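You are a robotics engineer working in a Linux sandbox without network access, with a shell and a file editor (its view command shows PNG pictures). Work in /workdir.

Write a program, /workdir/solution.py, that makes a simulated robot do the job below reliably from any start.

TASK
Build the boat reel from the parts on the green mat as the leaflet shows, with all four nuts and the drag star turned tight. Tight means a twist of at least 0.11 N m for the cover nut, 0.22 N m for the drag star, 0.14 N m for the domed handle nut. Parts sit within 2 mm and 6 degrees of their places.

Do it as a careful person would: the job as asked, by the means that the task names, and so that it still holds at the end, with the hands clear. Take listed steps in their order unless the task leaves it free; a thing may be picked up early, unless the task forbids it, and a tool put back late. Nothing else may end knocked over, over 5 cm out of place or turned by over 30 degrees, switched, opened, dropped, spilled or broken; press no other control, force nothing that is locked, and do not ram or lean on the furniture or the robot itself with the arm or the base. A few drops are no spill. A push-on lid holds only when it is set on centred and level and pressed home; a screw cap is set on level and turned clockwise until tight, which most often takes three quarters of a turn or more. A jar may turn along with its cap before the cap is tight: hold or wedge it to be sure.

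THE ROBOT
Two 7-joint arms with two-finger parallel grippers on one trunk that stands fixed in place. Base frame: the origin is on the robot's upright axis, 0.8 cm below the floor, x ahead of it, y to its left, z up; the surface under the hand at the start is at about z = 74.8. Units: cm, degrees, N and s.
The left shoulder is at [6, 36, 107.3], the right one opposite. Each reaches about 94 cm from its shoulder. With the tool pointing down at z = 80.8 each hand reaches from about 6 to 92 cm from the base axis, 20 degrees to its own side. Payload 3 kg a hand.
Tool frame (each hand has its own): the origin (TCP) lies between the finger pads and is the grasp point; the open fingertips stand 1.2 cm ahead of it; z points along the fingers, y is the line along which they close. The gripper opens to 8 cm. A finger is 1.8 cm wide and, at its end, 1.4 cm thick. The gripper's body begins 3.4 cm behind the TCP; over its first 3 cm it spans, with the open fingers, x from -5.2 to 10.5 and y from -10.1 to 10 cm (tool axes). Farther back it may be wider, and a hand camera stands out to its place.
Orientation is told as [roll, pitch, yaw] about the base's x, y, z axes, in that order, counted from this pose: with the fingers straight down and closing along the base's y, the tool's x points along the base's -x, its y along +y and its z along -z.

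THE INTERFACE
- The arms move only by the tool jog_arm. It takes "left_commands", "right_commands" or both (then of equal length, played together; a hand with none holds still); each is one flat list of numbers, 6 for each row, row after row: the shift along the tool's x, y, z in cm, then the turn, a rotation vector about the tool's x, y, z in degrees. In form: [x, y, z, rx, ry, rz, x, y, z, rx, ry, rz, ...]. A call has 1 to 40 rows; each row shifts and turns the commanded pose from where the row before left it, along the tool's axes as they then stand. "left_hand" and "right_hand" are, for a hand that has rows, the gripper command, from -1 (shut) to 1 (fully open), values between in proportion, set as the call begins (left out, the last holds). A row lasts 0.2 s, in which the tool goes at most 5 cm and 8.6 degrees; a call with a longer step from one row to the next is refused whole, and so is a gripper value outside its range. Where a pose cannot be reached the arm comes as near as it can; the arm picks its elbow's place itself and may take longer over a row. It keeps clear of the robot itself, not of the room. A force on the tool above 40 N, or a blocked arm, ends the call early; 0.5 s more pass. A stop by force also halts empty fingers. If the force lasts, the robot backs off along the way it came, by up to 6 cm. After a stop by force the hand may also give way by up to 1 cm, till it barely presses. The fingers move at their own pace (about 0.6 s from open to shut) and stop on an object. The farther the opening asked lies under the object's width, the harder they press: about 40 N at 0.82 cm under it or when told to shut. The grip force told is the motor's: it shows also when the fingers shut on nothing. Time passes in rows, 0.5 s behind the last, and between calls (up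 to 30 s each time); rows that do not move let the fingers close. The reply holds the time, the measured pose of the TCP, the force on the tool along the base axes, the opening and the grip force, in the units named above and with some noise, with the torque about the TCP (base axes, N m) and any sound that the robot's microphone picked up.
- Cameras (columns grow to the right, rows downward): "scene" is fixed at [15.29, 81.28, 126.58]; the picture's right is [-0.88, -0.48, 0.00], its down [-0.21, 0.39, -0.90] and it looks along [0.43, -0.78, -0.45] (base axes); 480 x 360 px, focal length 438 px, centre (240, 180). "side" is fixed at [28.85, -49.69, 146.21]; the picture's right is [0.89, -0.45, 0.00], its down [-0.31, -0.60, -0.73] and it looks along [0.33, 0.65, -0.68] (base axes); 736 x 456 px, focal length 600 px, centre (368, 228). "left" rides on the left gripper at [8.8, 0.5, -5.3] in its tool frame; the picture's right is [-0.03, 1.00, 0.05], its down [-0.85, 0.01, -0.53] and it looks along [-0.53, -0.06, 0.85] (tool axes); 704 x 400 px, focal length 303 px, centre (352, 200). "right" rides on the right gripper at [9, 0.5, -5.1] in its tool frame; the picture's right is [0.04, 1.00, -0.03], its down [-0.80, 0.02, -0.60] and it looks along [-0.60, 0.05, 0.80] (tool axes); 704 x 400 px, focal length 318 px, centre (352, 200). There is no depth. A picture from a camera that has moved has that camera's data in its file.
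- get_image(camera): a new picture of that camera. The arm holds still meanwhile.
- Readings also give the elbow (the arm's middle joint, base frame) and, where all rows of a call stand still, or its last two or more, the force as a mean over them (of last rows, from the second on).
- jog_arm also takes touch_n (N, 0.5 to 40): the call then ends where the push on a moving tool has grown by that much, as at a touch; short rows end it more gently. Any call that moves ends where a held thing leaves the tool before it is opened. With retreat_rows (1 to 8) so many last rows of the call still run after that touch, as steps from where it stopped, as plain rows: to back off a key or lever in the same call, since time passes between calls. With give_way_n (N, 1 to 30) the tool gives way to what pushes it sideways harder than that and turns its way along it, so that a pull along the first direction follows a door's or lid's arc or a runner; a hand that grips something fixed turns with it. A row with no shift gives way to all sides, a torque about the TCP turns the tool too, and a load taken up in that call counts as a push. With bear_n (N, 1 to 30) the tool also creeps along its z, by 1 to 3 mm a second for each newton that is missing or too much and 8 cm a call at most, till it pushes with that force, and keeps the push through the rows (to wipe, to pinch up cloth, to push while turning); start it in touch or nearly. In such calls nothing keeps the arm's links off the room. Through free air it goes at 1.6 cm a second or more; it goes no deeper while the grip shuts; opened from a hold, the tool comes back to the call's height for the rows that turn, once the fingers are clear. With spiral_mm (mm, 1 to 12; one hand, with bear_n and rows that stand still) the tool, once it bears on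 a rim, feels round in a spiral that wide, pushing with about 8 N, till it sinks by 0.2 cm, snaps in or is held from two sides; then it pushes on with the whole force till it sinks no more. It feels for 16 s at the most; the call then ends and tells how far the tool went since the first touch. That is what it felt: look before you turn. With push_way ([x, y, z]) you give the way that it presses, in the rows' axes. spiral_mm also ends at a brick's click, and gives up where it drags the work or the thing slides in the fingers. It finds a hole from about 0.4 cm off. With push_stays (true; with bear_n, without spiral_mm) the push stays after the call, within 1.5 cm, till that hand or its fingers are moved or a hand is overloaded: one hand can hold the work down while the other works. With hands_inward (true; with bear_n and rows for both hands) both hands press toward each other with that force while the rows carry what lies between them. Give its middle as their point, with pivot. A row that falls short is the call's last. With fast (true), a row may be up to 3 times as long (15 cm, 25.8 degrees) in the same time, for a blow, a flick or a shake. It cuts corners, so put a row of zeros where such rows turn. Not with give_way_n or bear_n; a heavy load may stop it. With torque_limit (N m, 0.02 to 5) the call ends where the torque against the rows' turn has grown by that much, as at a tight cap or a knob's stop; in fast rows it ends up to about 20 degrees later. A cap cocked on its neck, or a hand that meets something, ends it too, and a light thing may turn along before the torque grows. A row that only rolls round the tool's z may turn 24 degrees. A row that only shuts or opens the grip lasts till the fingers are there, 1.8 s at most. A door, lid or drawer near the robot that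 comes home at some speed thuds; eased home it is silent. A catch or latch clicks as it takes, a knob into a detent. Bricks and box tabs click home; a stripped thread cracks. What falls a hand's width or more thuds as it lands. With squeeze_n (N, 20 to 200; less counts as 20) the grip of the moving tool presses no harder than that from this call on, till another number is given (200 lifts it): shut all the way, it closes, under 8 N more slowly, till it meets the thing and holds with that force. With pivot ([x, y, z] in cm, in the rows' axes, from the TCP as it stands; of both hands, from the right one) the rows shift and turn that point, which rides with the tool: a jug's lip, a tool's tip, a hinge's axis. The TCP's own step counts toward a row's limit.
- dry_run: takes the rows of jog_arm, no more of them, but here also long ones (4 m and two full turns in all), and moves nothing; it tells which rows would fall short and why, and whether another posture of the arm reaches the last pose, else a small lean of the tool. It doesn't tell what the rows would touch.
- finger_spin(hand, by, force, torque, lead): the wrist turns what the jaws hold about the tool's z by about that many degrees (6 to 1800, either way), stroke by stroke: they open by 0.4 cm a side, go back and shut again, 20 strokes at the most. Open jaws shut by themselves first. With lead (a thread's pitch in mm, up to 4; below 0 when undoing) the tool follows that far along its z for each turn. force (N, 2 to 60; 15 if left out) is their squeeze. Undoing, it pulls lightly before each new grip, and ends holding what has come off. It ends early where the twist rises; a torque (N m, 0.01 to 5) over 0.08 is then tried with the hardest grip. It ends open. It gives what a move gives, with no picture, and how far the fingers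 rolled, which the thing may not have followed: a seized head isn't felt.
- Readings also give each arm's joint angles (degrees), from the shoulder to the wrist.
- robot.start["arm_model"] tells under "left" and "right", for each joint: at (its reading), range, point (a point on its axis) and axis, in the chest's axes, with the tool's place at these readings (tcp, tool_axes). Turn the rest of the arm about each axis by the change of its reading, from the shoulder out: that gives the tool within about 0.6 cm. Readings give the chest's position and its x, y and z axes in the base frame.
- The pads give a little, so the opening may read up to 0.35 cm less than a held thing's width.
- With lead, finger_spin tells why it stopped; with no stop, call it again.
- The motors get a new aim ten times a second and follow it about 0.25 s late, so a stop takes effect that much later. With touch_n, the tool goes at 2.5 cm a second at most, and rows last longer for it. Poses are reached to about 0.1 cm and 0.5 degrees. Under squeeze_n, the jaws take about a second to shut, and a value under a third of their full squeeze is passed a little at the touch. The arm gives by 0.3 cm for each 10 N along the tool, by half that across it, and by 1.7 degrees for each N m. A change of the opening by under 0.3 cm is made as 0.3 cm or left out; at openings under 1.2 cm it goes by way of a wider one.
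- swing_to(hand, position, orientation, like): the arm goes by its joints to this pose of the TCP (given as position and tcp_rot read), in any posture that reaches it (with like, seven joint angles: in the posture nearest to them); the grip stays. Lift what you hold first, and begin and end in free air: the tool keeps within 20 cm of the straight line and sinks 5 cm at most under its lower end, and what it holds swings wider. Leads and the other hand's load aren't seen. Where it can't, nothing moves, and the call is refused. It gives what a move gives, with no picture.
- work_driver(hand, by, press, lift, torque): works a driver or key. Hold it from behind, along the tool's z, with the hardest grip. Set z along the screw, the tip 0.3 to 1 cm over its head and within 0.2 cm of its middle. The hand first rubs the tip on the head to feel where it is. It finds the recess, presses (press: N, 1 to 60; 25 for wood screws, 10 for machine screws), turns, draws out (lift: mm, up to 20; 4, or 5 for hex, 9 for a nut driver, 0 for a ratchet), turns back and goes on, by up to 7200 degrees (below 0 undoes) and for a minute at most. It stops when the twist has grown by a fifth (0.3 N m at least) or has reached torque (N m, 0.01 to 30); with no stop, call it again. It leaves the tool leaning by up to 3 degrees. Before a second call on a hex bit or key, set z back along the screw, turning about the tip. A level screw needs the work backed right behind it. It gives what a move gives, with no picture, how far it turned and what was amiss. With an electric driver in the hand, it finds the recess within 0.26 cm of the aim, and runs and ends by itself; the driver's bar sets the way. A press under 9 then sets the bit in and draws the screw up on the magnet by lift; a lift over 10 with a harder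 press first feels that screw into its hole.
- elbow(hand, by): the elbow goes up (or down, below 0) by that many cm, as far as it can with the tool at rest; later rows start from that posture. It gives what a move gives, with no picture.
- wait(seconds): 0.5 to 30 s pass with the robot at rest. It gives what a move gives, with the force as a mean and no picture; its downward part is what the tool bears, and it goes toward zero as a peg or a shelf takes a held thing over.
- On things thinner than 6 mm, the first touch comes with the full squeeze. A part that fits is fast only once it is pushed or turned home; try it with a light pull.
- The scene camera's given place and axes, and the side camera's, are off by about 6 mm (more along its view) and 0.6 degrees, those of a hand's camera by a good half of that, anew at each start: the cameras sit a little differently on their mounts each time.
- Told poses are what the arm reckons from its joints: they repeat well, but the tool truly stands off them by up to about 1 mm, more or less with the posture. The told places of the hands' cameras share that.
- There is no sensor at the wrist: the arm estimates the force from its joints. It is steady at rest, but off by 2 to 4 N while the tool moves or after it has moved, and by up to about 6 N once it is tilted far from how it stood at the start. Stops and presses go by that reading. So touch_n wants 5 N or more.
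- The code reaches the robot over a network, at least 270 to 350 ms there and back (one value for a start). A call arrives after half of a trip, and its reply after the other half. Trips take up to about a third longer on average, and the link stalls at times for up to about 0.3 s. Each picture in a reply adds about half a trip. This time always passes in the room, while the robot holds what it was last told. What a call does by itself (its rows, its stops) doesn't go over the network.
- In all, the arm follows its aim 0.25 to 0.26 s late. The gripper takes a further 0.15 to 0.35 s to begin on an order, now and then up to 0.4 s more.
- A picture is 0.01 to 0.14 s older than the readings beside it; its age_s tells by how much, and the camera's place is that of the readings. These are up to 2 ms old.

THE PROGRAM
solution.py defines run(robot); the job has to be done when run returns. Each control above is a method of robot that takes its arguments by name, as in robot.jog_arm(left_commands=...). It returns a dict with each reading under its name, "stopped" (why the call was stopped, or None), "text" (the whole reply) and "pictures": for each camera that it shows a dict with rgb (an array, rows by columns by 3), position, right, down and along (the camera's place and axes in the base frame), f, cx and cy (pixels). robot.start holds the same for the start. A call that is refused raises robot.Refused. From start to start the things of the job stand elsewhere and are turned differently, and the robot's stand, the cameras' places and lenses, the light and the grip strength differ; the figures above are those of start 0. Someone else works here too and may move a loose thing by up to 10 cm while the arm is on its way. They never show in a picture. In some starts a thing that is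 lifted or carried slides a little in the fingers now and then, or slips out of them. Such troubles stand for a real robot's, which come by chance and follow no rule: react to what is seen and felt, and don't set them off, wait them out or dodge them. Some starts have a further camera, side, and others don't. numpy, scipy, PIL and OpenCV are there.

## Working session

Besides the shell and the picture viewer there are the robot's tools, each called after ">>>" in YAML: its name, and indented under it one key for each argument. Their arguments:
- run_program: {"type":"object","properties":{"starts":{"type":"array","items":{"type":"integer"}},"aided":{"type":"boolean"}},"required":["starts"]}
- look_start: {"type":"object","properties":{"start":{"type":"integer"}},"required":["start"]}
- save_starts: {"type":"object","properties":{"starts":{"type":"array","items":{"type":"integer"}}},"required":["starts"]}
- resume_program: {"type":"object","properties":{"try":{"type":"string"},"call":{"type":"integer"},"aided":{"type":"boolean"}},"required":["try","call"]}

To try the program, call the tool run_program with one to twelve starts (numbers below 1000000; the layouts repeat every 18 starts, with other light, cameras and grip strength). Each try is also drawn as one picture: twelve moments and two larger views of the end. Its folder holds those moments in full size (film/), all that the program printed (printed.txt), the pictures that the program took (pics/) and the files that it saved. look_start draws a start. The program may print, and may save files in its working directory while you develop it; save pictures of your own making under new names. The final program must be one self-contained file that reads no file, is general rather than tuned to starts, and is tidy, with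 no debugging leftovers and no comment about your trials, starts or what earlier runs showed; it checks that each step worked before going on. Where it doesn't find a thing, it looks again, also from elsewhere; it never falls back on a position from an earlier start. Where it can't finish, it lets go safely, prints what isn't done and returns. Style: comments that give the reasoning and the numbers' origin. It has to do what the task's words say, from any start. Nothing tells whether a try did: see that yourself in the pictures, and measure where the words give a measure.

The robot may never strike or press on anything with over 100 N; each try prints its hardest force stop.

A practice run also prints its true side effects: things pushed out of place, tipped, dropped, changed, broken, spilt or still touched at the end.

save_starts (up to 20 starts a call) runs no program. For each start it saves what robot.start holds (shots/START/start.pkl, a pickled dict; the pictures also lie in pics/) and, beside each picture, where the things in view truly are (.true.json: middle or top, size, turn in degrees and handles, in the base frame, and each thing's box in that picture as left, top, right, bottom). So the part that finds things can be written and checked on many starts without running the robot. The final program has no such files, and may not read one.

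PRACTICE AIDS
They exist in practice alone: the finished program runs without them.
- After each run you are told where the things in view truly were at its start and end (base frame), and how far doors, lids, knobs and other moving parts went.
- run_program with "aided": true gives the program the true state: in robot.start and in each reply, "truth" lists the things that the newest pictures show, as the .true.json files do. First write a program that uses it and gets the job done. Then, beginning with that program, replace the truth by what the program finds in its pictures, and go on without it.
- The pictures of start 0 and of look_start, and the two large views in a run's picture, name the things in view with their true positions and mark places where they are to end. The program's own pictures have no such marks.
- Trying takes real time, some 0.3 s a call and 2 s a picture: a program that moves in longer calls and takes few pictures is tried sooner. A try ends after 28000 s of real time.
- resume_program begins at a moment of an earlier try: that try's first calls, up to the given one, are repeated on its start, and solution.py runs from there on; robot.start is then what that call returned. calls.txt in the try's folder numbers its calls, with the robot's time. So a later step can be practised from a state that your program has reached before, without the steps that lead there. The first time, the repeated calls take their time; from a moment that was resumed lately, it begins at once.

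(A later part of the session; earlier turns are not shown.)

```bash
cd /workdir; ls; ls src dev; cat /tmp/bash_jobs.1000/33081ceb9c21/stdout | tail -40; cat /tmp/bash_jobs.1000/33081ceb9c21/rc; ps aux | grep t_det | head; wc -l src/*.py
```

```text
__pycache__
dev
pics
runs
shots
solution.py
src
start0
v
dev:
b.sh
ba.py
base.py
e1.py
e2.py
e3.py
e4.py
e5.py
e6.py
e7.py
e8.py
frames.pkl
hand.py
hooks.py
leaf.py
lib.py
lines.py
m1.py
m2.py
m3.py
m4.py
m5.py
m6.py
mont.py
sheet.py
sk.py
t_cal.py
t_col.py
t_det.py
t_frame.py
t_x.py
tr.py
tri.py
vw.py

src:
00_head.py
10_solids.py
20_models.py
30_vision.py
35_search.py
37_finding.py
40_arm.py
50_bench.py
60_parts.py
70_plan.py
agent     3973  0.0  0.0   4320  2676 ?        S    19:12   0:00 grep t_det
   94 src/00_head.py
  188 src/10_solids.py
  135 src/20_models.py
  174 src/30_vision.py
  125 src/35_search.py
  177 src/37_finding.py
  135 src/40_arm.py
  144 src/50_bench.py
   96 src/60_parts.py
  112 src/70_plan.py
 1380 totalcat: /tmp/bash_jobs.1000/33081ceb9c21/rc: No such file or directory
```

```bash
cd /workdir; cat src/00_head.py src/10_solids.py src/20_models.py
```

```text
"""Builds the boat reel from the parts on the green mat, in the leaflet's order.

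Every part is found by fitting an edge model of it to the hand cameras' pictures. It is
measured again in the fingers, brought over its place, lowered by feel, and looked at once
it is let go. Units: cm, degrees, N.
"""
import copy
import itertools
import math

import cv2
import numpy as np
from scipy import ndimage, optimize
from scipy.spatial.transform import Rotation

UP = np.array([0.0, 0.0, 1.0])


class Failed(Exception):
    """A step did not work."""


class Lost(Failed):
    """A part is no longer where it was."""


# ---------------------------------------------------------------- geometry

def norm(v):
    return np.linalg.norm(v, axis=-1)


def unit(v):
    return np.asarray(v, float) / np.maximum(norm(v), 1e-12)[..., None]


def turn(rotvec):
    return Rotation.from_rotvec(rotvec, degrees=True).as_matrix()


def rotvec_of(R):
    return Rotation.from_matrix(R).as_rotvec(degrees=True)


def about_z(angle):
    return turn([0, 0, angle])


def heading(angle):
    return np.array([math.cos(math.radians(angle)), math.sin(math.radians(angle)), 0.0])


def azimuth(v):
    return math.degrees(math.atan2(v[1], v[0]))


def wrap(angle, period=360.0):
    return (angle + period / 2) % period - period / 2


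def swing(a, b):
    """The shortest rotation that takes direction a to direction b."""
    axis = np.cross(a, b)
    angle = math.degrees(math.atan2(norm(axis), np.dot(a, b)))
    return turn(unit(axis if norm(axis) > 1e-9 else np.cross(a, [0.6, 0.8, 0.0])) * angle)


class Pose:
    """A place p and axes R (as columns)."""

    def __init__(self, p=(0, 0, 0), R=np.eye(3)):
        self.p, self.R = np.array(p, float), np.array(R, float)

    def __call__(self, points):
        return np.asarray(points, float) @ self.R.T + self.p

    def __mul__(self, other):
        return Pose(self(other.p), self.R @ other.R)

    def inverse(self):
        return Pose(-self.R.T @ self.p, self.R.T)

    def moved(self, shift):
        return Pose(self.p + shift, self.R)

    @property
    def yaw(self):
        return azimuth(self.R[:, 0])

    @property
    def tilt(self):
        return math.degrees(math.acos(np.clip(self.R[2, 2], -1, 1)))


# ---------------------------------------------------------------- solids and their edges
# An edge is a table with one row for each sample: point (3), tangent (3), and the side that
# is brighter when one walks along it, seen from above: 1 left, -1 right, 0 not known.

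SAMPLE = 0.16  # spacing of the samples: some 3 px from 15 cm away
FAR = 2.5  # larger gaps than this are not worked out


def line_edge(a, b, bright=0):
    a, b = np.array(a, float), np.array(b, float)
    n = int(np.clip(norm(b - a) / SAMPLE, 1, 16))
    t = (np.arange(n)[:, None] + 0.5) / n
    return np.c_[a + t * (b - a), np.tile(unit(b - a), (n, 1)), np.full(n, bright)]


def circle_edge(x, y, z, r, bright=0):
    n = int(np.clip(2 * math.pi * r / SAMPLE, 20, 90))
    a = np.arange(n) * 2 * math.pi / n
    c, s = np.cos(a), np.sin(a)
    return np.c_[x + r * c, y + r * s, np.full(n, z), -s, c, np.zeros(n), np.full(n, bright)]


def span(origin, step, low, high):
    """The range of t in which origin + t * step lies between low and high."""
    step = np.where(abs(step) < 1e-9, 1e-9, step)
    a, b = (low - origin) / step, (high - origin) / step
    return np.minimum(a, b), np.maximum(a, b)


def spaced(a, b, step):
    return np.linspace(a, b, math.ceil(np.max(abs(np.subtract(b, a))) / step) + 1)


def tapered_box(sections, step):
    """Points on the skin of a body whose cross sections (z, x0, x1, y0, y1) are rectangles."""
    slices = np.vstack([spaced(a, b, step) for a, b in zip(sections, sections[1:])])
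    points = []
    for i, (z, x0, x1, y0, y1) in enumerate(slices):
        points += [(x, y, z) for x in spaced(x0, x1, step) for y in spaced(y0, y1, step)
                   if i in (0, len(slices) - 1) or x in (x0, x1) or y in (y0, y1)]
    return np.unique(np.round(points, 3), axis=0)


class Rod:
    """An upright cylinder with bores (x, y, radius). `show` names the edges that a picture
    has: t(op rim), b(ottom rim), s(ides), h(oles); capitals where the top is the brighter side."""

    def __init__(self, r, z0, z1, show='', at=(0, 0), bores=()):
        self.r, self.z0, self.z1, self.show = r, z0, z1, show
        self.at, self.bores = np.array(at, float)[:2], bores

    def edges(self, eye):
        out = []
        if 't' in self.show.lower():
            out.append(circle_edge(*self.at, self.z1, self.r, int('T' in self.show)))
        if 'b' in self.show:
            out.append(circle_edge(*self.at, self.z0, self.r))
        if 'h' in self.show.lower():
            out += [circle_edge(x, y, self.z1, r, -int('H' in self.show)) for x, y, r in self.bores]
        way = eye[:2] - self.at
        if 's' in self.show and norm(way) > 1.2 * self.r:
            half = math.degrees(math.acos(self.r / norm(way)))
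            for side in (-half, half):
                x, y = self.at + self.r * heading(azimuth(way) + side)[:2]
                out.append(line_edge((x, y, self.z0), (x, y, self.z1)))
        return out

    def hides(self, points, eye):
        ray = eye - points
        t0, t1 = np.clip(span(points[:, 2], ray[:, 2], self.z0 + 0.004, self.z1 - 0.004), 0, 1)
        start, flat = points[:, :2], ray[:, :2]
        t = np.clip(((self.at - start) * flat).sum(1) / np.maximum((flat * flat).sum(1), 1e-9), t0, t1)
        hit = (t1 > t0) & (norm(start + t[:, None] * flat - self.at) < self.r - 0.004)
        for x, y, r in self.bores:
            hit &= np.maximum(norm(start + t0[:, None] * flat - (x, y)),
                              norm(start + t1[:, None] * flat - (x, y))) > r + 0.004
        return hit

    def distance(self, points):
        side = norm(points[..., :2] - self.at) - self.r
        end = abs(points[..., 2] - (self.z0 + self.z1) / 2) - (self.z1 - self.z0) / 2
        return np.hypot(np.maximum(side, 0), np.maximum(end, 0)) + np.minimum(np.maximum(side, end), 0)

    def surface(self, step):
        return np.vstack([circle_edge(*self.at, z, self.r)[::2, :3] for z in spaced(self.z0, self.z1, step)])


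class Block:
    """A box between two corners; `show` 't' if its top rim is seen."""

    def __init__(self, low, high, show=''):
        self.low, self.high, self.show = np.array(low, float), np.array(high, float), show

    def edges(self, eye):
        (x0, y0, _), (x1, y1, z) = self.low, self.high
        return outline([(x0, y0), (x1, y0), (x1, y1), (x0, y1)], z).edges(eye) if self.show else []

    def hides(self, points, eye):
        t0, t1 = span(points, eye - points, self.low + 0.004, self.high - 0.004)
        return np.maximum(t0.max(1), 0) < np.minimum(t1.min(1), 1)

    def distance(self, points):
        d = abs(points - (self.low + self.high) / 2) - (self.high - self.low) / 2
        return norm(np.maximum(d, 0)) + np.minimum(d.max(-1), 0)

    def surface(self, step):
        (x0, y0, z0), (x1, y1, z1) = self.low, self.high
        return tapered_box([(z0, x0, x1, y0, y1), (z1, x0, x1, y0, y1)], step)


class Lines:
    """Edges that are seen but have no bulk."""

    def __init__(self, rows):
        self.rows = rows

    def edges(self, eye):
        return self.rows

    def hides(self, points, eye):
        return np.zeros(len(points), bool)

    def distance(self, points):
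        return np.full(points.shape[:-1], np.inf)

    def surface(self, step):
        return np.vstack(self.rows)[::3, :3]


def outline(corners, z, bright=0):
    """A closed level polygon."""
    corners = [(x, y, z) for x, y, *_ in corners]
    return Lines([line_edge(a, b, bright) for a, b in zip(corners, corners[1:] + corners[:1])])


class Shape(list):
    """A list of solids, with points on its skin and the upright cylinder that bounds it."""

    def __init__(self, solids):
        super().__init__(solids)
        self.skin = np.vstack([solid.surface(0.5) for solid in solids])
        self.bound = Rod(norm(self.skin[:, :2]).max() + 0.01, self.skin[:, 2].min(), self.skin[:, 2].max())


class Body:
    """A shape at a pose, in a size."""

    def __init__(self, shape, pose, scale=1.0):
        self.shape, self.pose, self.scale = shape, pose, scale

    def at(self, pose):
        return Body(self.shape, pose, self.scale)

    def point(self, local):
        return self.pose(np.asarray(local, float) * self.scale)

    def local(self, points):
        return (np.asarray(points) - self.pose.p) @ self.pose.R / self.scale

    def hides(self, points, eye):
        points, eye = self.local(points), self.local(eye)
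        hidden = self.shape.bound.hides(points, eye)
        return np.any([solid.hides(points, eye) for solid in self.shape], axis=0) if hidden.any() else hidden

    @property
    def skin(self):
        return self.point(self.shape.skin)

    @property
    def middle(self):
        return self.point([0, 0, self.shape.bound.z1 / 2])

    def gap(self, points):
        """The least distance to the points, below 0 inside; FAR at the most."""
        points = self.local(points)
        points = points[self.shape.bound.distance(points) < FAR]
        return min(FAR, *(solid.distance(points).min() * self.scale for solid in self.shape)) if len(points) else FAR

    def edges(self, view, others=()):
        """The edge samples, in the body's own axes, that the view can see."""
        eye = view.pose.p
        rows = np.vstack([edge for solid in self.shape for edge in solid.edges(self.local(eye))])
        rows = rows[view.shows(self.point(rows[:, :3]))]
        for body in (self, *others):
            rows = rows[~body.hides(self.point(rows[:, :3]), eye)]
        return rows


# ---------------------------------------------------------------- the reel's parts
# Sizes were measured from close pictures and are those of a reel whose posts stand 4.28 cm from
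# its axis; the whole kit comes a few percent larger or smaller, which the fit of the frame
# tells. Each shape has its origin under its middle, z up, x toward the reel's foot.

POSTS = [heading(a)[:2] * 4.28 for a in (0, 115, -115)]
SHAFT = (-2.62, 0.0)  # the drive shaft stands opposite the foot

FRAME = Shape([
    Rod(1.49, 2.3, 2.72, 'TH', bores=[(0, 0, 1.15)]),  # the bearing's cup
    Rod(5.17, 2.25, 2.38, 'TH', bores=[(0, 0, 4.84)]), Rod(5.1, 0.5, 2.3),  # the side plate with its bright rim
    *(Rod(0.447, 2.35, 7.6, 'Ts', post) for post in POSTS), *(Rod(0.235, 7.6, 11.5, 's', post) for post in POSTS),
    Block((4.55, -1.2, 2), (5.6, 1.2, 7.15)), Block((5.3, -3.3, 3), (6.2, 3.3, 5.65)),  # the foot
    Block((-5.94, -6.13, 0), (7.92, 6.13, 0.51), 't'), Block((6.09, -3.74, 0), (7.21, 3.74, 6.1), 't')])  # the stand


class Kind:
    """A sort of part.

    rims: (height, radii) of the circles that it is first recognised by; `mark` is their middle.
    paint: (radius, height) of a ring on its top, whose colour tells it from others.
    hold: (width, height of the fingertips) of the grip; `at` is the grip's middle, and `closing`
          the tool's yaws against the part if not all will do.
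    period: degrees after which it looks the same; None if it is round.
    """

    def __init__(self, name, solids, rims, paint, colour, hold, mark=(0, 0), at=(0, 0), closing=None, period=None):
        self.name, self.shape, self.colour, self.period = name, Shape(solids), colour, period
        self.mark, self.radii = np.array([*mark, rims[0]]), rims[1]
        self.paint = circle_edge(*mark, paint[1] + 0.01, paint[0])[:, :3]
        (self.width, self.tips), self.at, self.closing = hold, at, closing
        self.radius, self.height = self.shape.bound.r, self.shape.bound.z1

    @property
    def spin(self):
        """How far a fit may turn it about its axis."""
        return 5.0 if self.period else 0.0

    def turns(self, step=3):
        """The turns about its axis in which it looks different."""
        return [about_z(yaw) for yaw in np.arange(0, self.period or 1, step)]


def ring(r, height, bore, show='TsH'):
    return Rod(r, 0, height, show, bores=[(0, 0, bore)])


def star_shape():
    corners = [heading(72 * k) * r + heading(72 * k + 90) * w
               for k in range(5) for r, w in ((0.65, -0.47), (2.66, -0.235), (2.66, 0.235))]
    arms = [Rod(w, 0.3, 1.0, '', heading(72 * k) * r) for k in range(5) for r, w in ((1.3, 0.38), (1.9, 0.3), (2.4, 0.24))]
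    return [Rod(1.05, 0, 0.5), ring(0.78, 1.0, 0.515, 'H'), outline(corners, 1.0), *arms]


def handle_shape():
    slot = [(0.42 * math.cos(a), np.clip(0.42 * math.sin(a), -0.29, 0.29)) for a in np.arange(16) * math.pi / 8]
    shape = [Block((-1.04, -0.8, 0), (1.04, 0.8, 0.6), 't'), outline(slot, 0.6, -1), Block((-5, -0.5, 0), (5, 0.5, 0.3))]
    for end in (-1, 1):
        shape += [outline([(end * 1.0, -0.69), (end * 5.06, -0.52), (end * 5.06, 0.52), (end * 1.0, 0.69)], 0.3),
                  Rod(0.6, 0.3, 1.6, '', (end * 4.59, 0)), Rod(0.8, 1.6, 2.6, '', (end * 4.59, 0)),
                  Rod(0.98, 2.6, 2.68, 't', (end * 4.59, 0)), Rod(0.7, 2.68, 3.0, '', (end * 4.59, 0))]
    return shape


BEARING = Kind('bearing', [ring(1.09, 1.0, 0.5), Rod(1.0, 0.99, 1.0, 'H', bores=[(0, 0, 0.9)]),
                           Rod(0.66, 0.99, 1.0, 'T', bores=[(0, 0, 0.6)])],
               (1.0, [1.1, 0.5]), (0.78, 1.0), 'red', (2.2, 0.47))
SPOOL = Kind('spool', [Rod(0.47, 0, 1.0), Rod(3.57, 1.02, 1.08, 't'), Rod(3.18, 1.1, 4.7, 's'), Rod(3.57, 4.7, 4.76, 't'),
                       Rod(0.71, 4.8, 4.98, 't'), Rod(0.475, 4.98, 7.02, 's'), Rod(0.4, 7.02, 7.1, 't')],
             (4.76, [3.55]), (2.5, 4.8), 'gold', (0.94, 5.3))
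BRIDGE = Kind('bridge', [Rod(5.13, 0, 0.4, 'tH', bores=[(0, 0, 0.5)] + [(*p, 0.27) for p in POSTS]),
                         Rod(0.47, 0.4, 5.8, 'st', SHAFT), Rod(0.3, 5.8, 6.4, '', SHAFT),
                         Rod(0.24, 6.4, 7.35, 's', SHAFT)],
              (0.4, [5.13, 0.5]), (3.5, 0.4), 'steel', (0.94, 4.0), at=SHAFT, period=360)
RATCHET = Kind('ratchet wheel', [ring(1.28, 0.4, 0.5, 'h'),
                                 outline([heading(30 * k + a) * r for k in range(12) for r, a in ((1.53, 0), (1.3, 2.8))], 0.4)],
               (0.4, [1.42]), (0.9, 0.4), 'dark', (2.75, -0.4), period=30)
PINION = Kind('pinion', [ring(0.77, 1.5, 0.49, 'tH')], (1.5, [0.77, 0.49]), (0.62, 1.5), 'steel', (1.56, 0.7))
GEAR = Kind('drive gear', [ring(1.84, 1.0, 0.5, 'tH')], (1.0, [1.82, 0.5]), (1.2, 1.0), 'gold', (3.54, 0.3))
DISC = Kind('drag disc', [ring(1.59, 0.2, 0.52, 'th')], (0.2, [1.6]), (1.1, 0.2), 'dark', (3.2, -0.4))
PLATE = Kind('pressure plate', [Rod(1.48, 0, 0.18, 't'), Rod(0.71, 0.18, 0.86, 'tH', bores=[(0, 0, 0.5)])],
             (0.18, [1.48]), (1.15, 0.18), 'steel', (1.42, 0.3))
COVER = Kind('gear cover', [Rod(5.12, 0, 2.6, 'tsh', bores=[(*SHAFT, 0.78)] + [(*p, 0.26) for p in POSTS]),
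                            Rod(1.08, 2.6, 3.77, 'Ts')],
             (2.6, [5.12]), (3.6, 2.6), 'blue', (2.16, 2.85), period=360)
NUT = Kind('cover nut', [Rod(0.6, 0, 0.3), Rod(0.85, 0.3, 1.2, 'tH', bores=[(0, 0, 0.26)])],
           (1.2, [0.85, 0.26]), (0.56, 1.2), 'steel', (1.66, 0.25))
SLEEVE = Kind('spacer sleeve', [ring(0.745, 1.67, 0.51, 'tsbH')], (1.67, [0.745, 0.51]), (0.63, 1.67), 'steel', (1.48, 0.5))
STAR = Kind('drag star', star_shape(), (1.0, [0.515]), (0.7, 1.0), 'gold', (4.2, 0.25),
            at=(0.55, 0), closing=(90, 270), period=72)  # one pad on an arm's end, one between two arms
HANDLE = Kind('handle', handle_shape(), (2.68, [0.98]), (0.5, 3.0), 'dark', (1.6, 0.12),
              mark=(4.59, 0), closing=(0, 180), period=180)
CAP = Kind('handle nut', [Rod(1.0, 0, 1.25, 'ts'), Rod(0.6, 1.25, 1.46)], (1.25, [1.0]), (0.6, 1.35), 'gold', (1.94, 0.25))


# ---------------------------------------------------------------- the hand
# Cross sections (z, x0, x1, y0, y1) in the tool frame; a finger's y counts from its pad.

TIP = 1.2  # the fingertips stand this far ahead of the TCP
FINGER_TIP = [(TIP, -0.9, 0.9, 0, 1.3), (-0.6, -0.9, 0.9, 0, 1.35)]
FINGER_NECK = [(-0.6, -1.05, 1.05, 0.7, 1.6), (-2.3, -1.05, 1.05, 1.6, 2.7), (-3.6, -1.05, 1.05, 1.2, 2.7)]
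FINGER = np.vstack([tapered_box(FINGER_TIP, 0.35), tapered_box(FINGER_NECK, 0.45)])
HOUSING = np.vstack([
    tapered_box([(-3.4, -1.5, 1.5, -9.9, 9.9), (-4.3, -1.85, 1.85, -10.2, 10.2)], 0.45),
    tapered_box([(-4.3, -1.85, 1.85, -10.2, 10.2), (-12.6, -2.0, 2.0, -10.4, 10.4)], 0.9),
    tapered_box([(-4.3, -1.9, 1.9, -3.0, 3.0), (-9.4, -3.1, 3.1, -3.0, 3.0)], 0.7),  # it thickens toward the wrist
    tapered_box([(-4.5, -5.2, -2.0, -1.6, 1.6), (-8.2, -5.2, -2.0, -1.6, 1.6)], 0.5),  # box at the back
    tapered_box([(-4.4, 7.7, 11.4, -1.6, 1.6), (-8.0, 7.7, 11.4, -1.6, 1.6)], 0.5),  # camera
    tapered_box([(-6.5, 7.0, 9.0, -0.5, 0.5), (-9.4, 2.5, 5.0, -0.5, 0.5)], 0.5),  # its stalk
    tapered_box([(-10.5, -4.6, 4.6, -8.5, 8.5), (-16, -4.6, 4.6, -8.5, 8.5), (-17, -6, 6, -6, 6), (-27, -6, 6, -6, 6)], 2.5)])


def finger_points(opening):
    return np.vstack([(FINGER + (0, opening / 2, 0)) * (1, side, 1) for side in (-1, 1)])


def finger_pieces(opening):
    """Corners of convex pieces that cover the two fingers."""
    return [np.array([(x, side * (opening / 2 + y), z) for z, *across in piece
                      for x in across[:2] for y in across[2:]])
            for side in (-1, 1) for piece in (FINGER_TIP, FINGER_NECK)]


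def pad_seams(opening):
    """The lines where the black pads meet the light fingers, and the fingers' ends, as the hand's
    own camera sees them."""
    rows = []
    for side in (-1, 1):
        front, back = side * (opening / 2 + 0.94), side * (opening / 2 + 0.8)
        rows += [line_edge((0.87, front, 0.65), (0.87, front, -0.55), side),
                 line_edge((0.75, back, -0.62), (-0.75, back, -0.62), side),
                 line_edge((0.87, side * (opening / 2 + 0.1), 0.93), (0.87, side * (opening / 2 + 1.25), 0.93))]
    return Shape([Lines(rows)])
```

```bash
cd /workdir; cat src/30_vision.py src/35_search.py src/37_finding.py
```

```text
# ---------------------------------------------------------------- pictures and model fitting

def sample(image, uv):
    """Bilinear samples of an image at pixel places of any shape (..., 2)."""
    flat = np.asarray(uv, np.float32).reshape(-1, 2)
    grid = np.resize(flat, (len(flat) // 512 + 1, 512, 2))  # cv2.remap wants short rows
    out = cv2.remap(image, grid, None, cv2.INTER_LINEAR, borderMode=cv2.BORDER_REPLICATE)
    return out.reshape(-1, *image.shape[2:])[:len(flat)].reshape(np.shape(uv)[:-1] + image.shape[2:])


class Camera:
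    """A hand camera. `correction` is how it truly sits against its told pose, `white` its
    colour cast and exposure."""

    def __init__(self, mount):
        self.told_mount, self.correction, self.white = mount, Pose(), np.zeros(3)

    @property
    def mount(self):
        return self.told_mount * self.correction


# Middle and spread of log(R/G) and log(B/G) against the stand's grey, and of log(G) against the mat.
COLOURS = {'mat': [(-0.37, -0.27, -0.1), (0.07, 0.1, 0.35)], 'gold': [(0.26, -0.87, 0.3), (0.09, 0.27, 0.3)],
           'steel': [(0.03, -0.06, 0.55), (0.06, 0.07, 0.25)], 'dark': [(0.04, -0.05, -0.68), (0.06, 0.08, 0.25)],
           'red': [(0.63, -0.1, -0.2), (0.18, 0.08, 0.35)], 'blue': [(-0.28, 0.47, -0.38), (0.12, 0.13, 0.35)]}


def told_pose(picture):
    axes = np.array([picture['right'], picture['down'], picture['along']]).T
    return Pose(picture['position'], Rotation.from_matrix(axes).as_matrix())


class View:
    """One picture of a hand camera, prepared for edge work."""

    def __init__(self, picture, camera, opening):
        self.camera, self.told, self.f = camera, told_pose(picture), picture['f']
        self.centre = np.array([picture['cx'], picture['cy']]) - 0.5
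        self.tool = self.told * camera.told_mount.inverse()
        self.opening = opening
        self.rgb = np.asarray(picture['rgb'])
        self.smooth = cv2.GaussianBlur(self.rgb.astype(np.float32), (0, 0), 0.6)
        self.clear = np.zeros(self.rgb.shape[:2], np.uint8)
        self.clear[3:-3, 3:-3] = 1
        for piece in finger_pieces(opening):
            hull = cv2.convexHull(np.rint(self.project(self.tool(piece))).astype(np.int32))
            cv2.fillConvexPoly(self.clear, hull, 0)
            cv2.polylines(self.clear, [hull], True, 0, 5)
        self.fields = {}

    @property
    def pose(self):
        return self.told * self.camera.correction

    def project(self, points):
        pose = self.pose
        q = (np.asarray(points) - pose.p) @ pose.R
        return q[..., :2] / np.maximum(q[..., 2:], 0.5) * self.f + self.centre

    def rays(self, uv):
        R = self.pose.R
        return unit((np.asarray(uv, float) - self.centre) / self.f @ R[:, :2].T + R[:, 2])

    def shows(self, points):
        """Which points fall into the picture and not behind a finger."""
        return sample(self.clear, self.project(points)) > 0

    def with_fingers(self):
        """The same view with the fingers not masked."""
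        view = copy.copy(self)
        view.clear = np.pad(np.ones_like(self.clear)[3:-3, 3:-3], 3)
        return view

    def tints(self, points):
        red, green, blue = np.moveaxis(np.log(sample(self.smooth, self.project(points)) + 8), -1, 0)
        return np.stack([red - green, blue - green, green], -1) - self.camera.white

    def unlike(self, points, colour):
        """By how many spreads the picture at these points differs from the colour."""
        middle, spread = COLOURS[colour]
        return norm((self.tints(points) - middle) / spread)

    def visible(self, points, bodies):
        points = points[self.shows(points)]
        for body in bodies:
            points = points[~body.hides(points, self.pose.p)]
        return points

    def field(self, blur):
        """Edge directions as doubled angles; their length goes from 0 (plain) to 1 (clear edge)."""
        if blur not in self.fields:
            # On a log scale an edge is as strong in dim light as in bright.
            image = np.log(cv2.GaussianBlur(self.smooth, (0, 0), blur) + 25)
            gx = cv2.Sobel(image, cv2.CV_32F, 1, 0, scale=1 / 8)
            gy = cv2.Sobel(image, cv2.CV_32F, 0, 1, scale=1 / 8)
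            xx, yy, xy = (gx * gx).mean(2), (gy * gy).mean(2), (gx * gy).mean(2)
            faint = 0.03 / (0.5 + blur)  # slope of a step of about a tenth in brightness
            self.fields[blur] = np.dstack([xx - yy, 2 * xy]) / (xx + yy + faint ** 2)[..., None]
        return self.fields[blur]

    def trace(self, body, rows):
        """Pixel places of edge samples, and their normals toward the edge's left side."""
        uv = self.project(body.point(rows[:, :3]))
        along = unit(self.project(body.point(rows[:, :3] + 0.01 * rows[:, 3:6])) - uv)
        return uv, np.c_[along[:, 1], -along[:, 0]]

    def agreement(self, uv, normal, blur):
        """1 where the picture has an edge with that normal, 0 where plain, -1 where one crosses."""
        doubled = np.stack([normal[..., 0] ** 2 - normal[..., 1] ** 2,
                            2 * normal[..., 0] * normal[..., 1]], -1)
        return (sample(self.field(blur), uv) * doubled).sum(-1)

    def nearest_edges(self, uv, normal, bright, reach):
        """How far along each normal the likeliest edge lies, in px, and a weight for it."""
        steps = np.arange(-reach - 1, reach + 1.01, 0.25)
        sideways = np.c_[-normal[:, 1], normal[:, 0]]
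        grid = (uv[:, None, None] + steps[None, :, None, None] * normal[:, None, None]
                + np.array([-1.0, 0, 1.0])[None, None, :, None] * sideways[:, None, None])
        profile = sample(self.smooth, grid).mean(2)
        profile /= profile.mean(1, keepdims=True) + 25
        slope = ndimage.gaussian_filter1d(profile, 2.0, axis=1, order=1, mode='nearest') * 4
        strength = np.sqrt((slope ** 2).mean(2))
        strength *= slope.mean(2) * bright[:, None] >= 0
        inner = strength[:, 1:-1]
        peaks = inner * (inner >= strength[:, :-2]) * (inner > strength[:, 2:]) * (abs(steps[1:-1]) <= reach)
        i = np.arange(len(uv))
        best = (np.sqrt(peaks) * np.exp(-(steps[1:-1] / reach) ** 2)).argmax(1)
        a, b, c = strength[i, best], strength[i, best + 1], strength[i, best + 2]
        offset = steps[best + 1] + 0.125 * np.clip((c - a) / np.maximum(2 * b - a - c, 1e-9), -1, 1)
        return offset, np.clip((peaks[i, best] - 0.012) / 0.05, 0, 1)


def match(body, views, others=()):
    """How well the body's edges lie on the pictures' edges: about 0.8 if it is there, 0 if not."""
    scores = []
    for view in views:
        rows = body.edges(view, others)
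        if len(rows):  # from close by, more blur evens out teeth and knurls
            blur = 0.6 if norm(view.pose.p - body.pose.p) > 19 else 1.0
            scores.append(view.agreement(*view.trace(body, rows), blur))
    scores = np.concatenate(scores) if scores else []
    return float(np.sum(scores) / (len(scores) + 5))


def adjust(scene, spread, reaches, guess=0.0):
    """Least squares on edge distances. scene(x) lists (view, body, others) for the unknowns x,
    which are expected within `spread` of 0. Returns x and its covariance."""
    spread = np.asarray(spread, float)
    x, normal_matrix = np.zeros(len(spread)) + guess, np.diag(spread ** -2.0)
    for reach in reaches:
        found = []
        for view, body, others in scene(x):
            rows = body.edges(view, others)
            uv, normal = view.trace(body, rows)
            found.append((rows, normal, *view.nearest_edges(uv, normal, rows[:, 6], reach)))

        def across(y):
            return np.concatenate([(view.project(body.point(rows[:, :3])) * normal).sum(1)
                                   for (view, body, _), (rows, normal, _, _) in zip(scene(y), found)])

        here = across(x)
        jacobian = np.array([(across(x + 1e-3 * e) - here) / 1e-3 for e in np.eye(len(x))]).T
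        offset = np.concatenate([f[2] for f in found])
        strength = np.concatenate([f[3] for f in found])
        step = np.zeros(len(x))
        for width in np.geomspace(reach, max(0.4, reach / 5), 6):
            weight = strength / (1 + ((offset - jacobian @ step) / width) ** 2) ** 2 / 0.5 ** 2
            normal_matrix = jacobian.T @ (jacobian * weight[:, None]) + np.diag(spread ** -2.0)
            step = np.linalg.solve(normal_matrix, jacobian.T @ (weight * offset) - x / spread ** 2)
        x = x + step
    return x, np.linalg.inv(normal_matrix)


def refine(body, views, others=(), rise=0.0, lean=0.0, spin=0.0, grow=0.0, reaches=(3, 2, 1.5), riders=()):
    """Fits the body to the views. It may always shift sideways; rise (cm), lean and spin (degrees)
    and grow (share of its size) say how far it may change in those ways. Riders move with it."""
    spread = np.array([1.0, 1.0, rise, lean, lean, spin, grow])
    free = spread > 0

    def changed(x):
        y = np.zeros(7)
        y[free] = x
        R = body.pose.R @ turn(y[3:6])
        return Body(body.shape, Pose(body.pose.p + y[:3], R), body.scale * (1 + y[6]))

    def scene(x):
        trial = changed(x)
        group = [trial] + [rider.at(trial.pose * body.pose.inverse() * rider.pose) for rider in riders]
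        return [(view, one, [*others, *(rest for rest in group if rest is not one)]) for view in views for one in group]

    return changed(adjust(scene, spread[free], reaches)[0])


def grid(reach, step, heights=(0,)):
    """Shifts on a level square grid."""
    line = np.arange(-int(reach / step), int(reach / step) + 1) * step
    return np.array(list(itertools.product(line, line, heights)))


def scan(bodies, views, shifts, others=(), blur=1.0):
    """Tries each of the bodies at each shift; returns the best match and the body so placed."""
    best = (-np.inf, bodies[0])
    for body in bodies:
        total, count = np.zeros(len(shifts)), 5
        for view in views:
            rows = body.edges(view, others)
            rows = rows[::len(rows) * len(shifts) // 200000 + 1]
            uv = view.project(body.point(rows[:, :3])[None] + shifts[:, None])
            total += (view.agreement(uv, view.trace(body, rows)[1], blur) * sample(view.clear, uv)).sum(1)
            count += len(rows)
        if total.max() / count > best[0]:
            best = (total.max() / count, body.at(body.pose.moved(shifts[total.argmax()])))
    return best


class Plan:
    """A view redrawn as seen from straight above. Level circles at any height are circles in it."""

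    def __init__(self, view, level, middle, half, cell):
        self.view, self.eye, self.level, self.cell = view, view.pose.p, level, cell
        line = np.arange(-half, half, cell)
        x, y = np.meshgrid(middle[0] + line, middle[1] + line)
        self.points = np.dstack([x, y, np.full_like(x, level)])
        self.seen = view.shows(self.points)
        image = np.log(cv2.GaussianBlur(sample(view.smooth, view.project(self.points)), (0, 0), 0.6) + 25)
        gx = cv2.Sobel(image, cv2.CV_32F, 1, 0, scale=1 / 8)
        gy = cv2.Sobel(image, cv2.CV_32F, 0, 1, scale=1 / 8)
        xx, yy, xy = (gx * gx).mean(2), (gy * gy).mean(2), (gx * gy).mean(2)
        self.field = [part * self.seen / (xx + yy + 0.03 ** 2) for part in (xx - yy, 2 * xy)]

    def circles(self, z, radii, least, most=12):
        """(score, middle) of the places where concentric circles of these radii lie at height z."""
        grown = (self.eye[2] - self.level) / (self.eye[2] - z)
        radii = np.array(radii) * grown / self.cell
        n = int(radii.max()) + 2
        y, x = np.mgrid[-n:n + 1, -n:n + 1]
        rings = [np.maximum(0, 1 - abs(np.hypot(x, y) - r)) for r in radii]
        kernel, angle = np.mean([r / r.sum() for r in rings], axis=0), 2 * np.arctan2(y, x)
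        score = (cv2.filter2D(self.field[0], -1, kernel * np.cos(angle), borderType=cv2.BORDER_CONSTANT)
                 + cv2.filter2D(self.field[1], -1, kernel * np.sin(angle), borderType=cv2.BORDER_CONSTANT))
        peaks = (score >= cv2.dilate(score, np.ones((9, 9)))) & (score > least)
        found = zip(score[peaks], self.eye + (self.points[peaks] - self.eye) / grown)
        return sorted(found, key=lambda f: -f[0])[:most]


def find_frame(view, level):
    """The reel's frame in one view, as (match, body). Its size stands in for the unknown height."""
    plan = Plan(view, level + 2.4, (65, view.pose.p[1] / 3), 45, 0.15)
    seeds = [(score, middle, scale) for scale in np.arange(0.88, 1.1, 0.02)
             for score, middle in plan.circles(level + 2.4, np.array([5.17, 4.84]) * scale, 0.15, 2)]
    best = (0.0, None)
    for _, middle, scale in sorted(seeds, key=lambda seed: -seed[0])[:6]:
        turned = [Body(FRAME, Pose(middle - 2.4 * scale * UP, about_z(yaw)), scale) for yaw in range(0, 360, 5)]
        body = refine(scan(turned, [view], grid(0, 1))[1], [view], spin=5, grow=0.03)
        best = max(best, (match(body, [view]), body), key=lambda b: b[0])
    return best


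def calibrated(camera, views, rough):
    """Sets the camera's correction and returns the frame. The hand's known shifts between the views give
    the frame's size and the camera's turn; the fingers in the pictures give the camera's place."""
    def scene(x):
        camera.correction = Pose(x[:3], turn(x[3:6]))
        frame = Body(FRAME, Pose(rough.pose.p + x[6:9], about_z(rough.pose.yaw + x[9])), rough.scale + x[10])
        return [(view, frame, ()) for view in views] + fingers

    # The told camera pose is too far off for one edge search, so each thing is first found alone.
    camera.correction = Pose()
    fingers = [(view.with_fingers(), Body(pad_seams(view.opening), view.tool), ()) for view in views]
    shifts = grid(1.2, 0.06, np.arange(-1.2, 1.21, 0.06)) @ views[0].tool.R.T
    shift = shifts[sum(contrasts(view, seams, shifts) for view, seams, _ in fingers).argmax()]
    marks = [np.array([(*post, z) for post in POSTS for z in (2.4, 9)])] * len(views)
    marks += [np.array([(0, y, 0) for y in (-4, 4)])] * len(views)
    alone = [refine(scan([rough], [view], grid(2.0, 0.2, np.arange(-2, 2.1, 0.5)), blur=1.5)[1], [view],
                    rise=1, lean=1, spin=3, grow=0.03, reaches=(5, 3, 2, 1.5)) for view in views]
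    alone += [seams.at(seams.pose.moved(shift)) for _, seams, _ in fingers]
    seen = [view.project(body.point(points)) for view, body, points in zip(views * 2, alone, marks)]
    spread = np.array([0.4] * 3 + [0.5] * 3 + [1, 1, 1, 2, 0.04])

    def misfit(x):
        return np.concatenate([(view.project(body.point(points)) - uv).ravel()
                               for (view, body, _), points, uv in zip(scene(x), marks, seen)] + [x / spread])

    guess = optimize.least_squares(misfit, np.zeros(11), loss='soft_l1').x
    return scene(adjust(scene, spread, (2.5, 1.5, 1.5), guess)[0])[0][1]


def contrasts(view, body, shifts):
    """For each shift of the body, how large a step in brightness, of the right sign, its edges have."""
    rows = body.edges(view)[::2]
    step = 1.5 * view.trace(body, rows)[1]
    uv = view.project(body.point(rows[:, :3])[None] + shifts[:, None])
    image = np.log(view.smooth + 25)
    rise = sample(image, uv + step) - sample(image, uv - step)
    rise = np.where(rows[:, 6:], rise * rows[:, 6:], abs(rise)).mean(2)
    return (np.clip(rise, -0.4, 0.4) * sample(view.clear, uv)).sum(1)


# ---------------------------------------------------------------- finding things on the table

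def balance(camera, views, frame):
    """Sets the camera's white from the stand's grey base and the mat round it."""
    base = frame.point([(x, y, 0.52) for x in np.arange(-5, 7, 0.5) for y in (-5.6, 5.6)])
    mat = frame.pose([heading(angle) * r for angle in range(0, 360, 6) for r in (10, 12, 14)])
    camera.white = np.zeros(3)
    grey, green = (np.median(np.vstack([view.tints(view.visible(points, [frame])) for view in views]), axis=0)
                   for points in (base, mat))
    camera.white = np.array([*grey[:2], green[2]])


class Ground:
    """A map of the table: where the bare green mat was seen, and how far each place is off the mat."""
    CELL, HALF = 0.25, 55

    def __init__(self, frame, views):
        self.corner, self.level = frame.pose.p[:2] - self.HALF, frame.pose.p[2]
        x, y = np.meshgrid(*(start + np.arange(0, 2 * self.HALF, self.CELL) for start in self.corner))
        self.points = np.dstack([x, y, np.full_like(x, self.level)])
        self.green = np.zeros(x.shape, np.float32)
        self.update(views)
        mat = np.argwhere((self.room > 0.6) & (norm(self.points - frame.pose.p) < 42))[:, ::-1].astype(np.int32)
        if len(mat) * self.CELL ** 2 < 300:
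            raise Failed('the green mat was not found')
        corners = np.rint(cv2.boxPoints(cv2.minAreaRect(mat))).astype(np.int32)
        inside = cv2.fillConvexPoly(np.zeros(x.shape, np.uint8), corners, 1)
        off_mat = ndimage.distance_transform_edt(1 - inside) - ndimage.distance_transform_edt(inside)
        self.off_mat = (off_mat * self.CELL).astype(np.float32)

    def update(self, views):
        """Each place gets the share of the views that see it green; those from straight above count most."""
        total, green = np.full_like(self.green, 1e-3), self.green * 1e-3
        for view in views:
            weight = view.shows(self.points) * np.exp(-(norm(self.points[..., :2] - view.pose.p[:2]) / 13) ** 2)
            total += weight
            green += weight * (view.unlike(self.points, 'mat') < 3)
        self.green = green / total
        self.room = (ndimage.distance_transform_edt(self.green > 0.4) * self.CELL).astype(np.float32)

    def beyond(self, points):
        """How far the points are outside the mat's edge; below 0 on it."""
        return sample(self.off_mat, (points[..., :2] - self.corner) / self.CELL)

    def free(self, points):
        """How far the points are from the nearest place that is not bare mat."""
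        return sample(self.room, (points[..., :2] - self.corner) / self.CELL)

    def spots(self, radius, known):
        """Places where something of about that size, and not a known body, covers the mat; the likeliest first."""
        covered, width = (1 - self.green) * (self.off_mat < 0), 0.6 * radius / self.CELL
        for body in known:
            hull = cv2.convexHull(np.rint((body.skin[:, :2] - self.corner) / self.CELL).astype(np.int32))
            cv2.fillConvexPoly(covered, hull, 0)
            cv2.polylines(covered, [hull], True, 0, 3)
        blob = cv2.GaussianBlur(covered, (0, 0), width) - 1.5 * cv2.GaussianBlur(covered, (0, 0), 2.5 * width)
        peaks = (blob >= cv2.dilate(blob, np.ones((7, 7)))) & (blob > 0.1)
        return self.points[peaks][np.argsort(-blob[peaks])]


def raised_points(views, ground):
    """Marks that stand above the table beside the mat, each placed by two views."""
    sift, found, points = cv2.SIFT_create(600), [], [np.zeros((0, 3))]
    for view in views:
        keys, looks = sift.detectAndCompute(cv2.cvtColor(view.rgb, cv2.COLOR_RGB2GRAY), view.clear)
        if len(keys) > 2:
            found.append((view.pose.p, view.rays([key.pt for key in keys]), looks))
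    for (a, rays_a, looks_a), (b, rays_b, looks_b) in itertools.combinations(found, 2):
        pairs = [(m.queryIdx, m.trainIdx) for m, second in cv2.BFMatcher().knnMatch(looks_a, looks_b, k=2)
                 if m.distance < 0.75 * second.distance]
        if pairs:
            u, v = rays_a[[i for i, _ in pairs]], rays_b[[j for _, j in pairs]]
            across = np.cross(u, v)
            depth = (np.cross(b - a, v) * across).sum(1) / np.maximum(norm(across), 1e-6) ** 2
            meet = (norm(across) > 0.15) & (abs(unit(across) @ (b - a)) < 0.3) & (depth > 8) & (depth < 60)
            points.append((a + u * depth[:, None])[meet])
    points = np.unique(np.round(np.vstack(points), 1), axis=0)
    return points[(points[:, 2] > ground.level + 1.5) & (ground.beyond(points) > 0)]


def find_leaflets(views, ground):
    """The leaflets are printed boards, 31 cm tall, that lean back by 31 degrees: planes through many marks."""
    points, boards = raised_points(views, ground), []
    while len(points) >= 15:
        planes = []
        for yaw in range(-45, 46):
            axes = about_z(yaw) @ turn([0, 31, 0])
            depths = np.sort(points @ axes[:, 0])
            counts = np.searchsorted(depths, depths + 0.6) - np.arange(len(depths))
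            planes.append((counts.max(), yaw, depths[counts.argmax()] + 0.3, axes))
        count, _, depth, axes = max(planes)
        local = points @ axes
        low, high = np.percentile(local[abs(local[:, 0] - depth) < 0.3, 1], [2, 98])
        if count < 15:
            break
        foot = axes @ (depth, 0, (ground.level - depth * axes[2, 0]) / axes[2, 2])
        board = Body(Shape([Block((0, low - 5, 0), (3, high + 5, 33))]), Pose(foot, axes))  # 5 cm of blank margin
        if ground.beyond(board.point([(0, low, 0), (0, high, 0)])).min() > -1.5 and high - low > 5:
            boards.append(board)
        points = points[abs(local[:, 0] - depth) > 2]
    return boards


def nearest_views(views, points, others, most=3):
    """The nearest views that show nearly all of the points."""
    views = sorted(views, key=lambda view: norm(view.pose.p - points[0]))
    return list(itertools.islice((view for view in views if len(view.visible(points, others)) > 0.7 * len(points)), most))


def likeness(kind, body, views, others):
    """How well the body's edges and colour fit: about 0.8 where the part is, under 0.4 elsewhere."""
    unlike = np.concatenate([view.unlike(view.visible(body.point(kind.paint), [body, *others]), kind.colour)
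                             for view in views])
    off_colour = np.percentile(unlike, 35) if len(unlike) > 5 and body.pose.tilt < 50 else 0
    sharpness = 0.7 if kind is RATCHET else 1.0  # its teeth are too fine for the pixels
    return match(body, views, others) / sharpness - np.clip(0.08 * (off_colour - 2.5), 0, 0.5)


def toothed(body, view):
    """Near 1 if 14 teeth show round the top's rim: this tells the pinion from the sleeve and the nuts."""
    rim = body.point([heading(angle) * 0.79 + body.shape.bound.z1 * UP for angle in np.arange(112) * 360 / 112])
    waves = abs(np.fft.rfft(view.tints(rim)[:, 2])) ** 2
    return waves[14] / waves[8:21].sum()


def examined(kind, body, views, others, lean):
    """(likeness, body) after a fit to the views."""
    body = refine(body, views, others, rise=0.3, lean=lean, spin=kind.spin)
    # Each posture of the arm puts its view up to a millimetre off.
    alone = [refine(body, [view], others, reaches=(2, 1.5)) for view in views]
    score = np.mean([likeness(kind, own, [view], others) - max(0, norm(own.pose.p - body.pose.p) - 0.1)
                     for own, view in zip(alone, views)]) - 0.1 * (len(views) < 2)
    if kind in (PINION, SLEEVE, NUT) and body.pose.tilt < 50:
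        teeth = max(toothed(own, view) for own, view in zip(alone, views))
        score -= np.clip((0.5 - teeth) * (1 if kind is PINION else -1), 0, 0.3)
    return score, body


def level_finds(kind, plans, frame, others):
    """(likeness, body) for the places where the part may stand level."""
    scale, seeds, finds = frame.scale, [], []
    # The two flat rings come on pegs 2 cm high; a small part may lie on something 1 cm thick.
    feet = (0, 1, 2) if kind in (RATCHET, DISC) else (0, 1) if kind.radius < 3 else (0.1,)
    for plan, foot in itertools.product(plans, feet):
        for score, mark in plan.circles(frame.pose.p[2] + (foot + kind.mark[2]) * scale, np.array(kind.radii) * scale, 0.2):
            if np.percentile(plan.view.unlike(mark + (kind.paint - kind.mark) * scale, kind.colour), 35) < 4:
                seeds.append((score, mark))
    seeds.sort(key=lambda seed: -seed[0])
    turns = kind.turns() + [R @ about_z(180) for R in kind.turns() if kind is HANDLE]
    while seeds and len(finds) < 14:
        mark = seeds[0][1]
        seeds = [seed for seed in seeds if norm(seed[1] - mark) > 0.7]
        views = nearest_views([plan.view for plan in plans], mark + (kind.paint - kind.mark) * scale, [frame])
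        if views:
            bodies = [Body(kind.shape, Pose(mark - R @ kind.mark * scale, R), scale) for R in turns]
            finds.append(examined(kind, scan(bodies, views, grid(0.3, 0.1))[1], views, others, 3))
            if finds[-1][0] > 0.6:  # the seeds for other heights of the same thing lie close by
                seeds = [seed for seed in seeds if norm(seed[1] - mark) > 1.5]
    return finds


def leaning_find(kind, spot, views, frame, others):
    """(likeness, body) of the part as it would lean or lie on its side near the spot."""
    views = nearest_views(views, spot + grid(1, 1, [1]), [frame], 4)
    if not views:
        return 0.0, None
    tilts = (0, 20, 40, 90) if kind.radius < 1.2 else (0, 20, 40)
    leans = [turn(heading(way) * tilt) for tilt in tilts for way in range(0, 360 if tilt else 1, 600 // max(tilt, 20) + 8)]
    bodies = []
    for lean, spin in itertools.product(leans, kind.turns(max(12, (kind.period or 0) / 12))):
        body = Body(kind.shape, Pose(R=lean @ spin), frame.scale)
        bodies.append(body.at(body.pose.moved(spot - (*body.middle[:2], body.skin[:, 2].min()))))
    reach = 0.6 + 0.5 * kind.radius
    body = scan(bodies, views, grid(reach, reach / 9, (0, 0.5)), others, 1.5)[1]
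    return examined(kind, refine(body, views, others, 0.3, 10, kind.spin, reaches=(5, 4)), views, others, 10)
```

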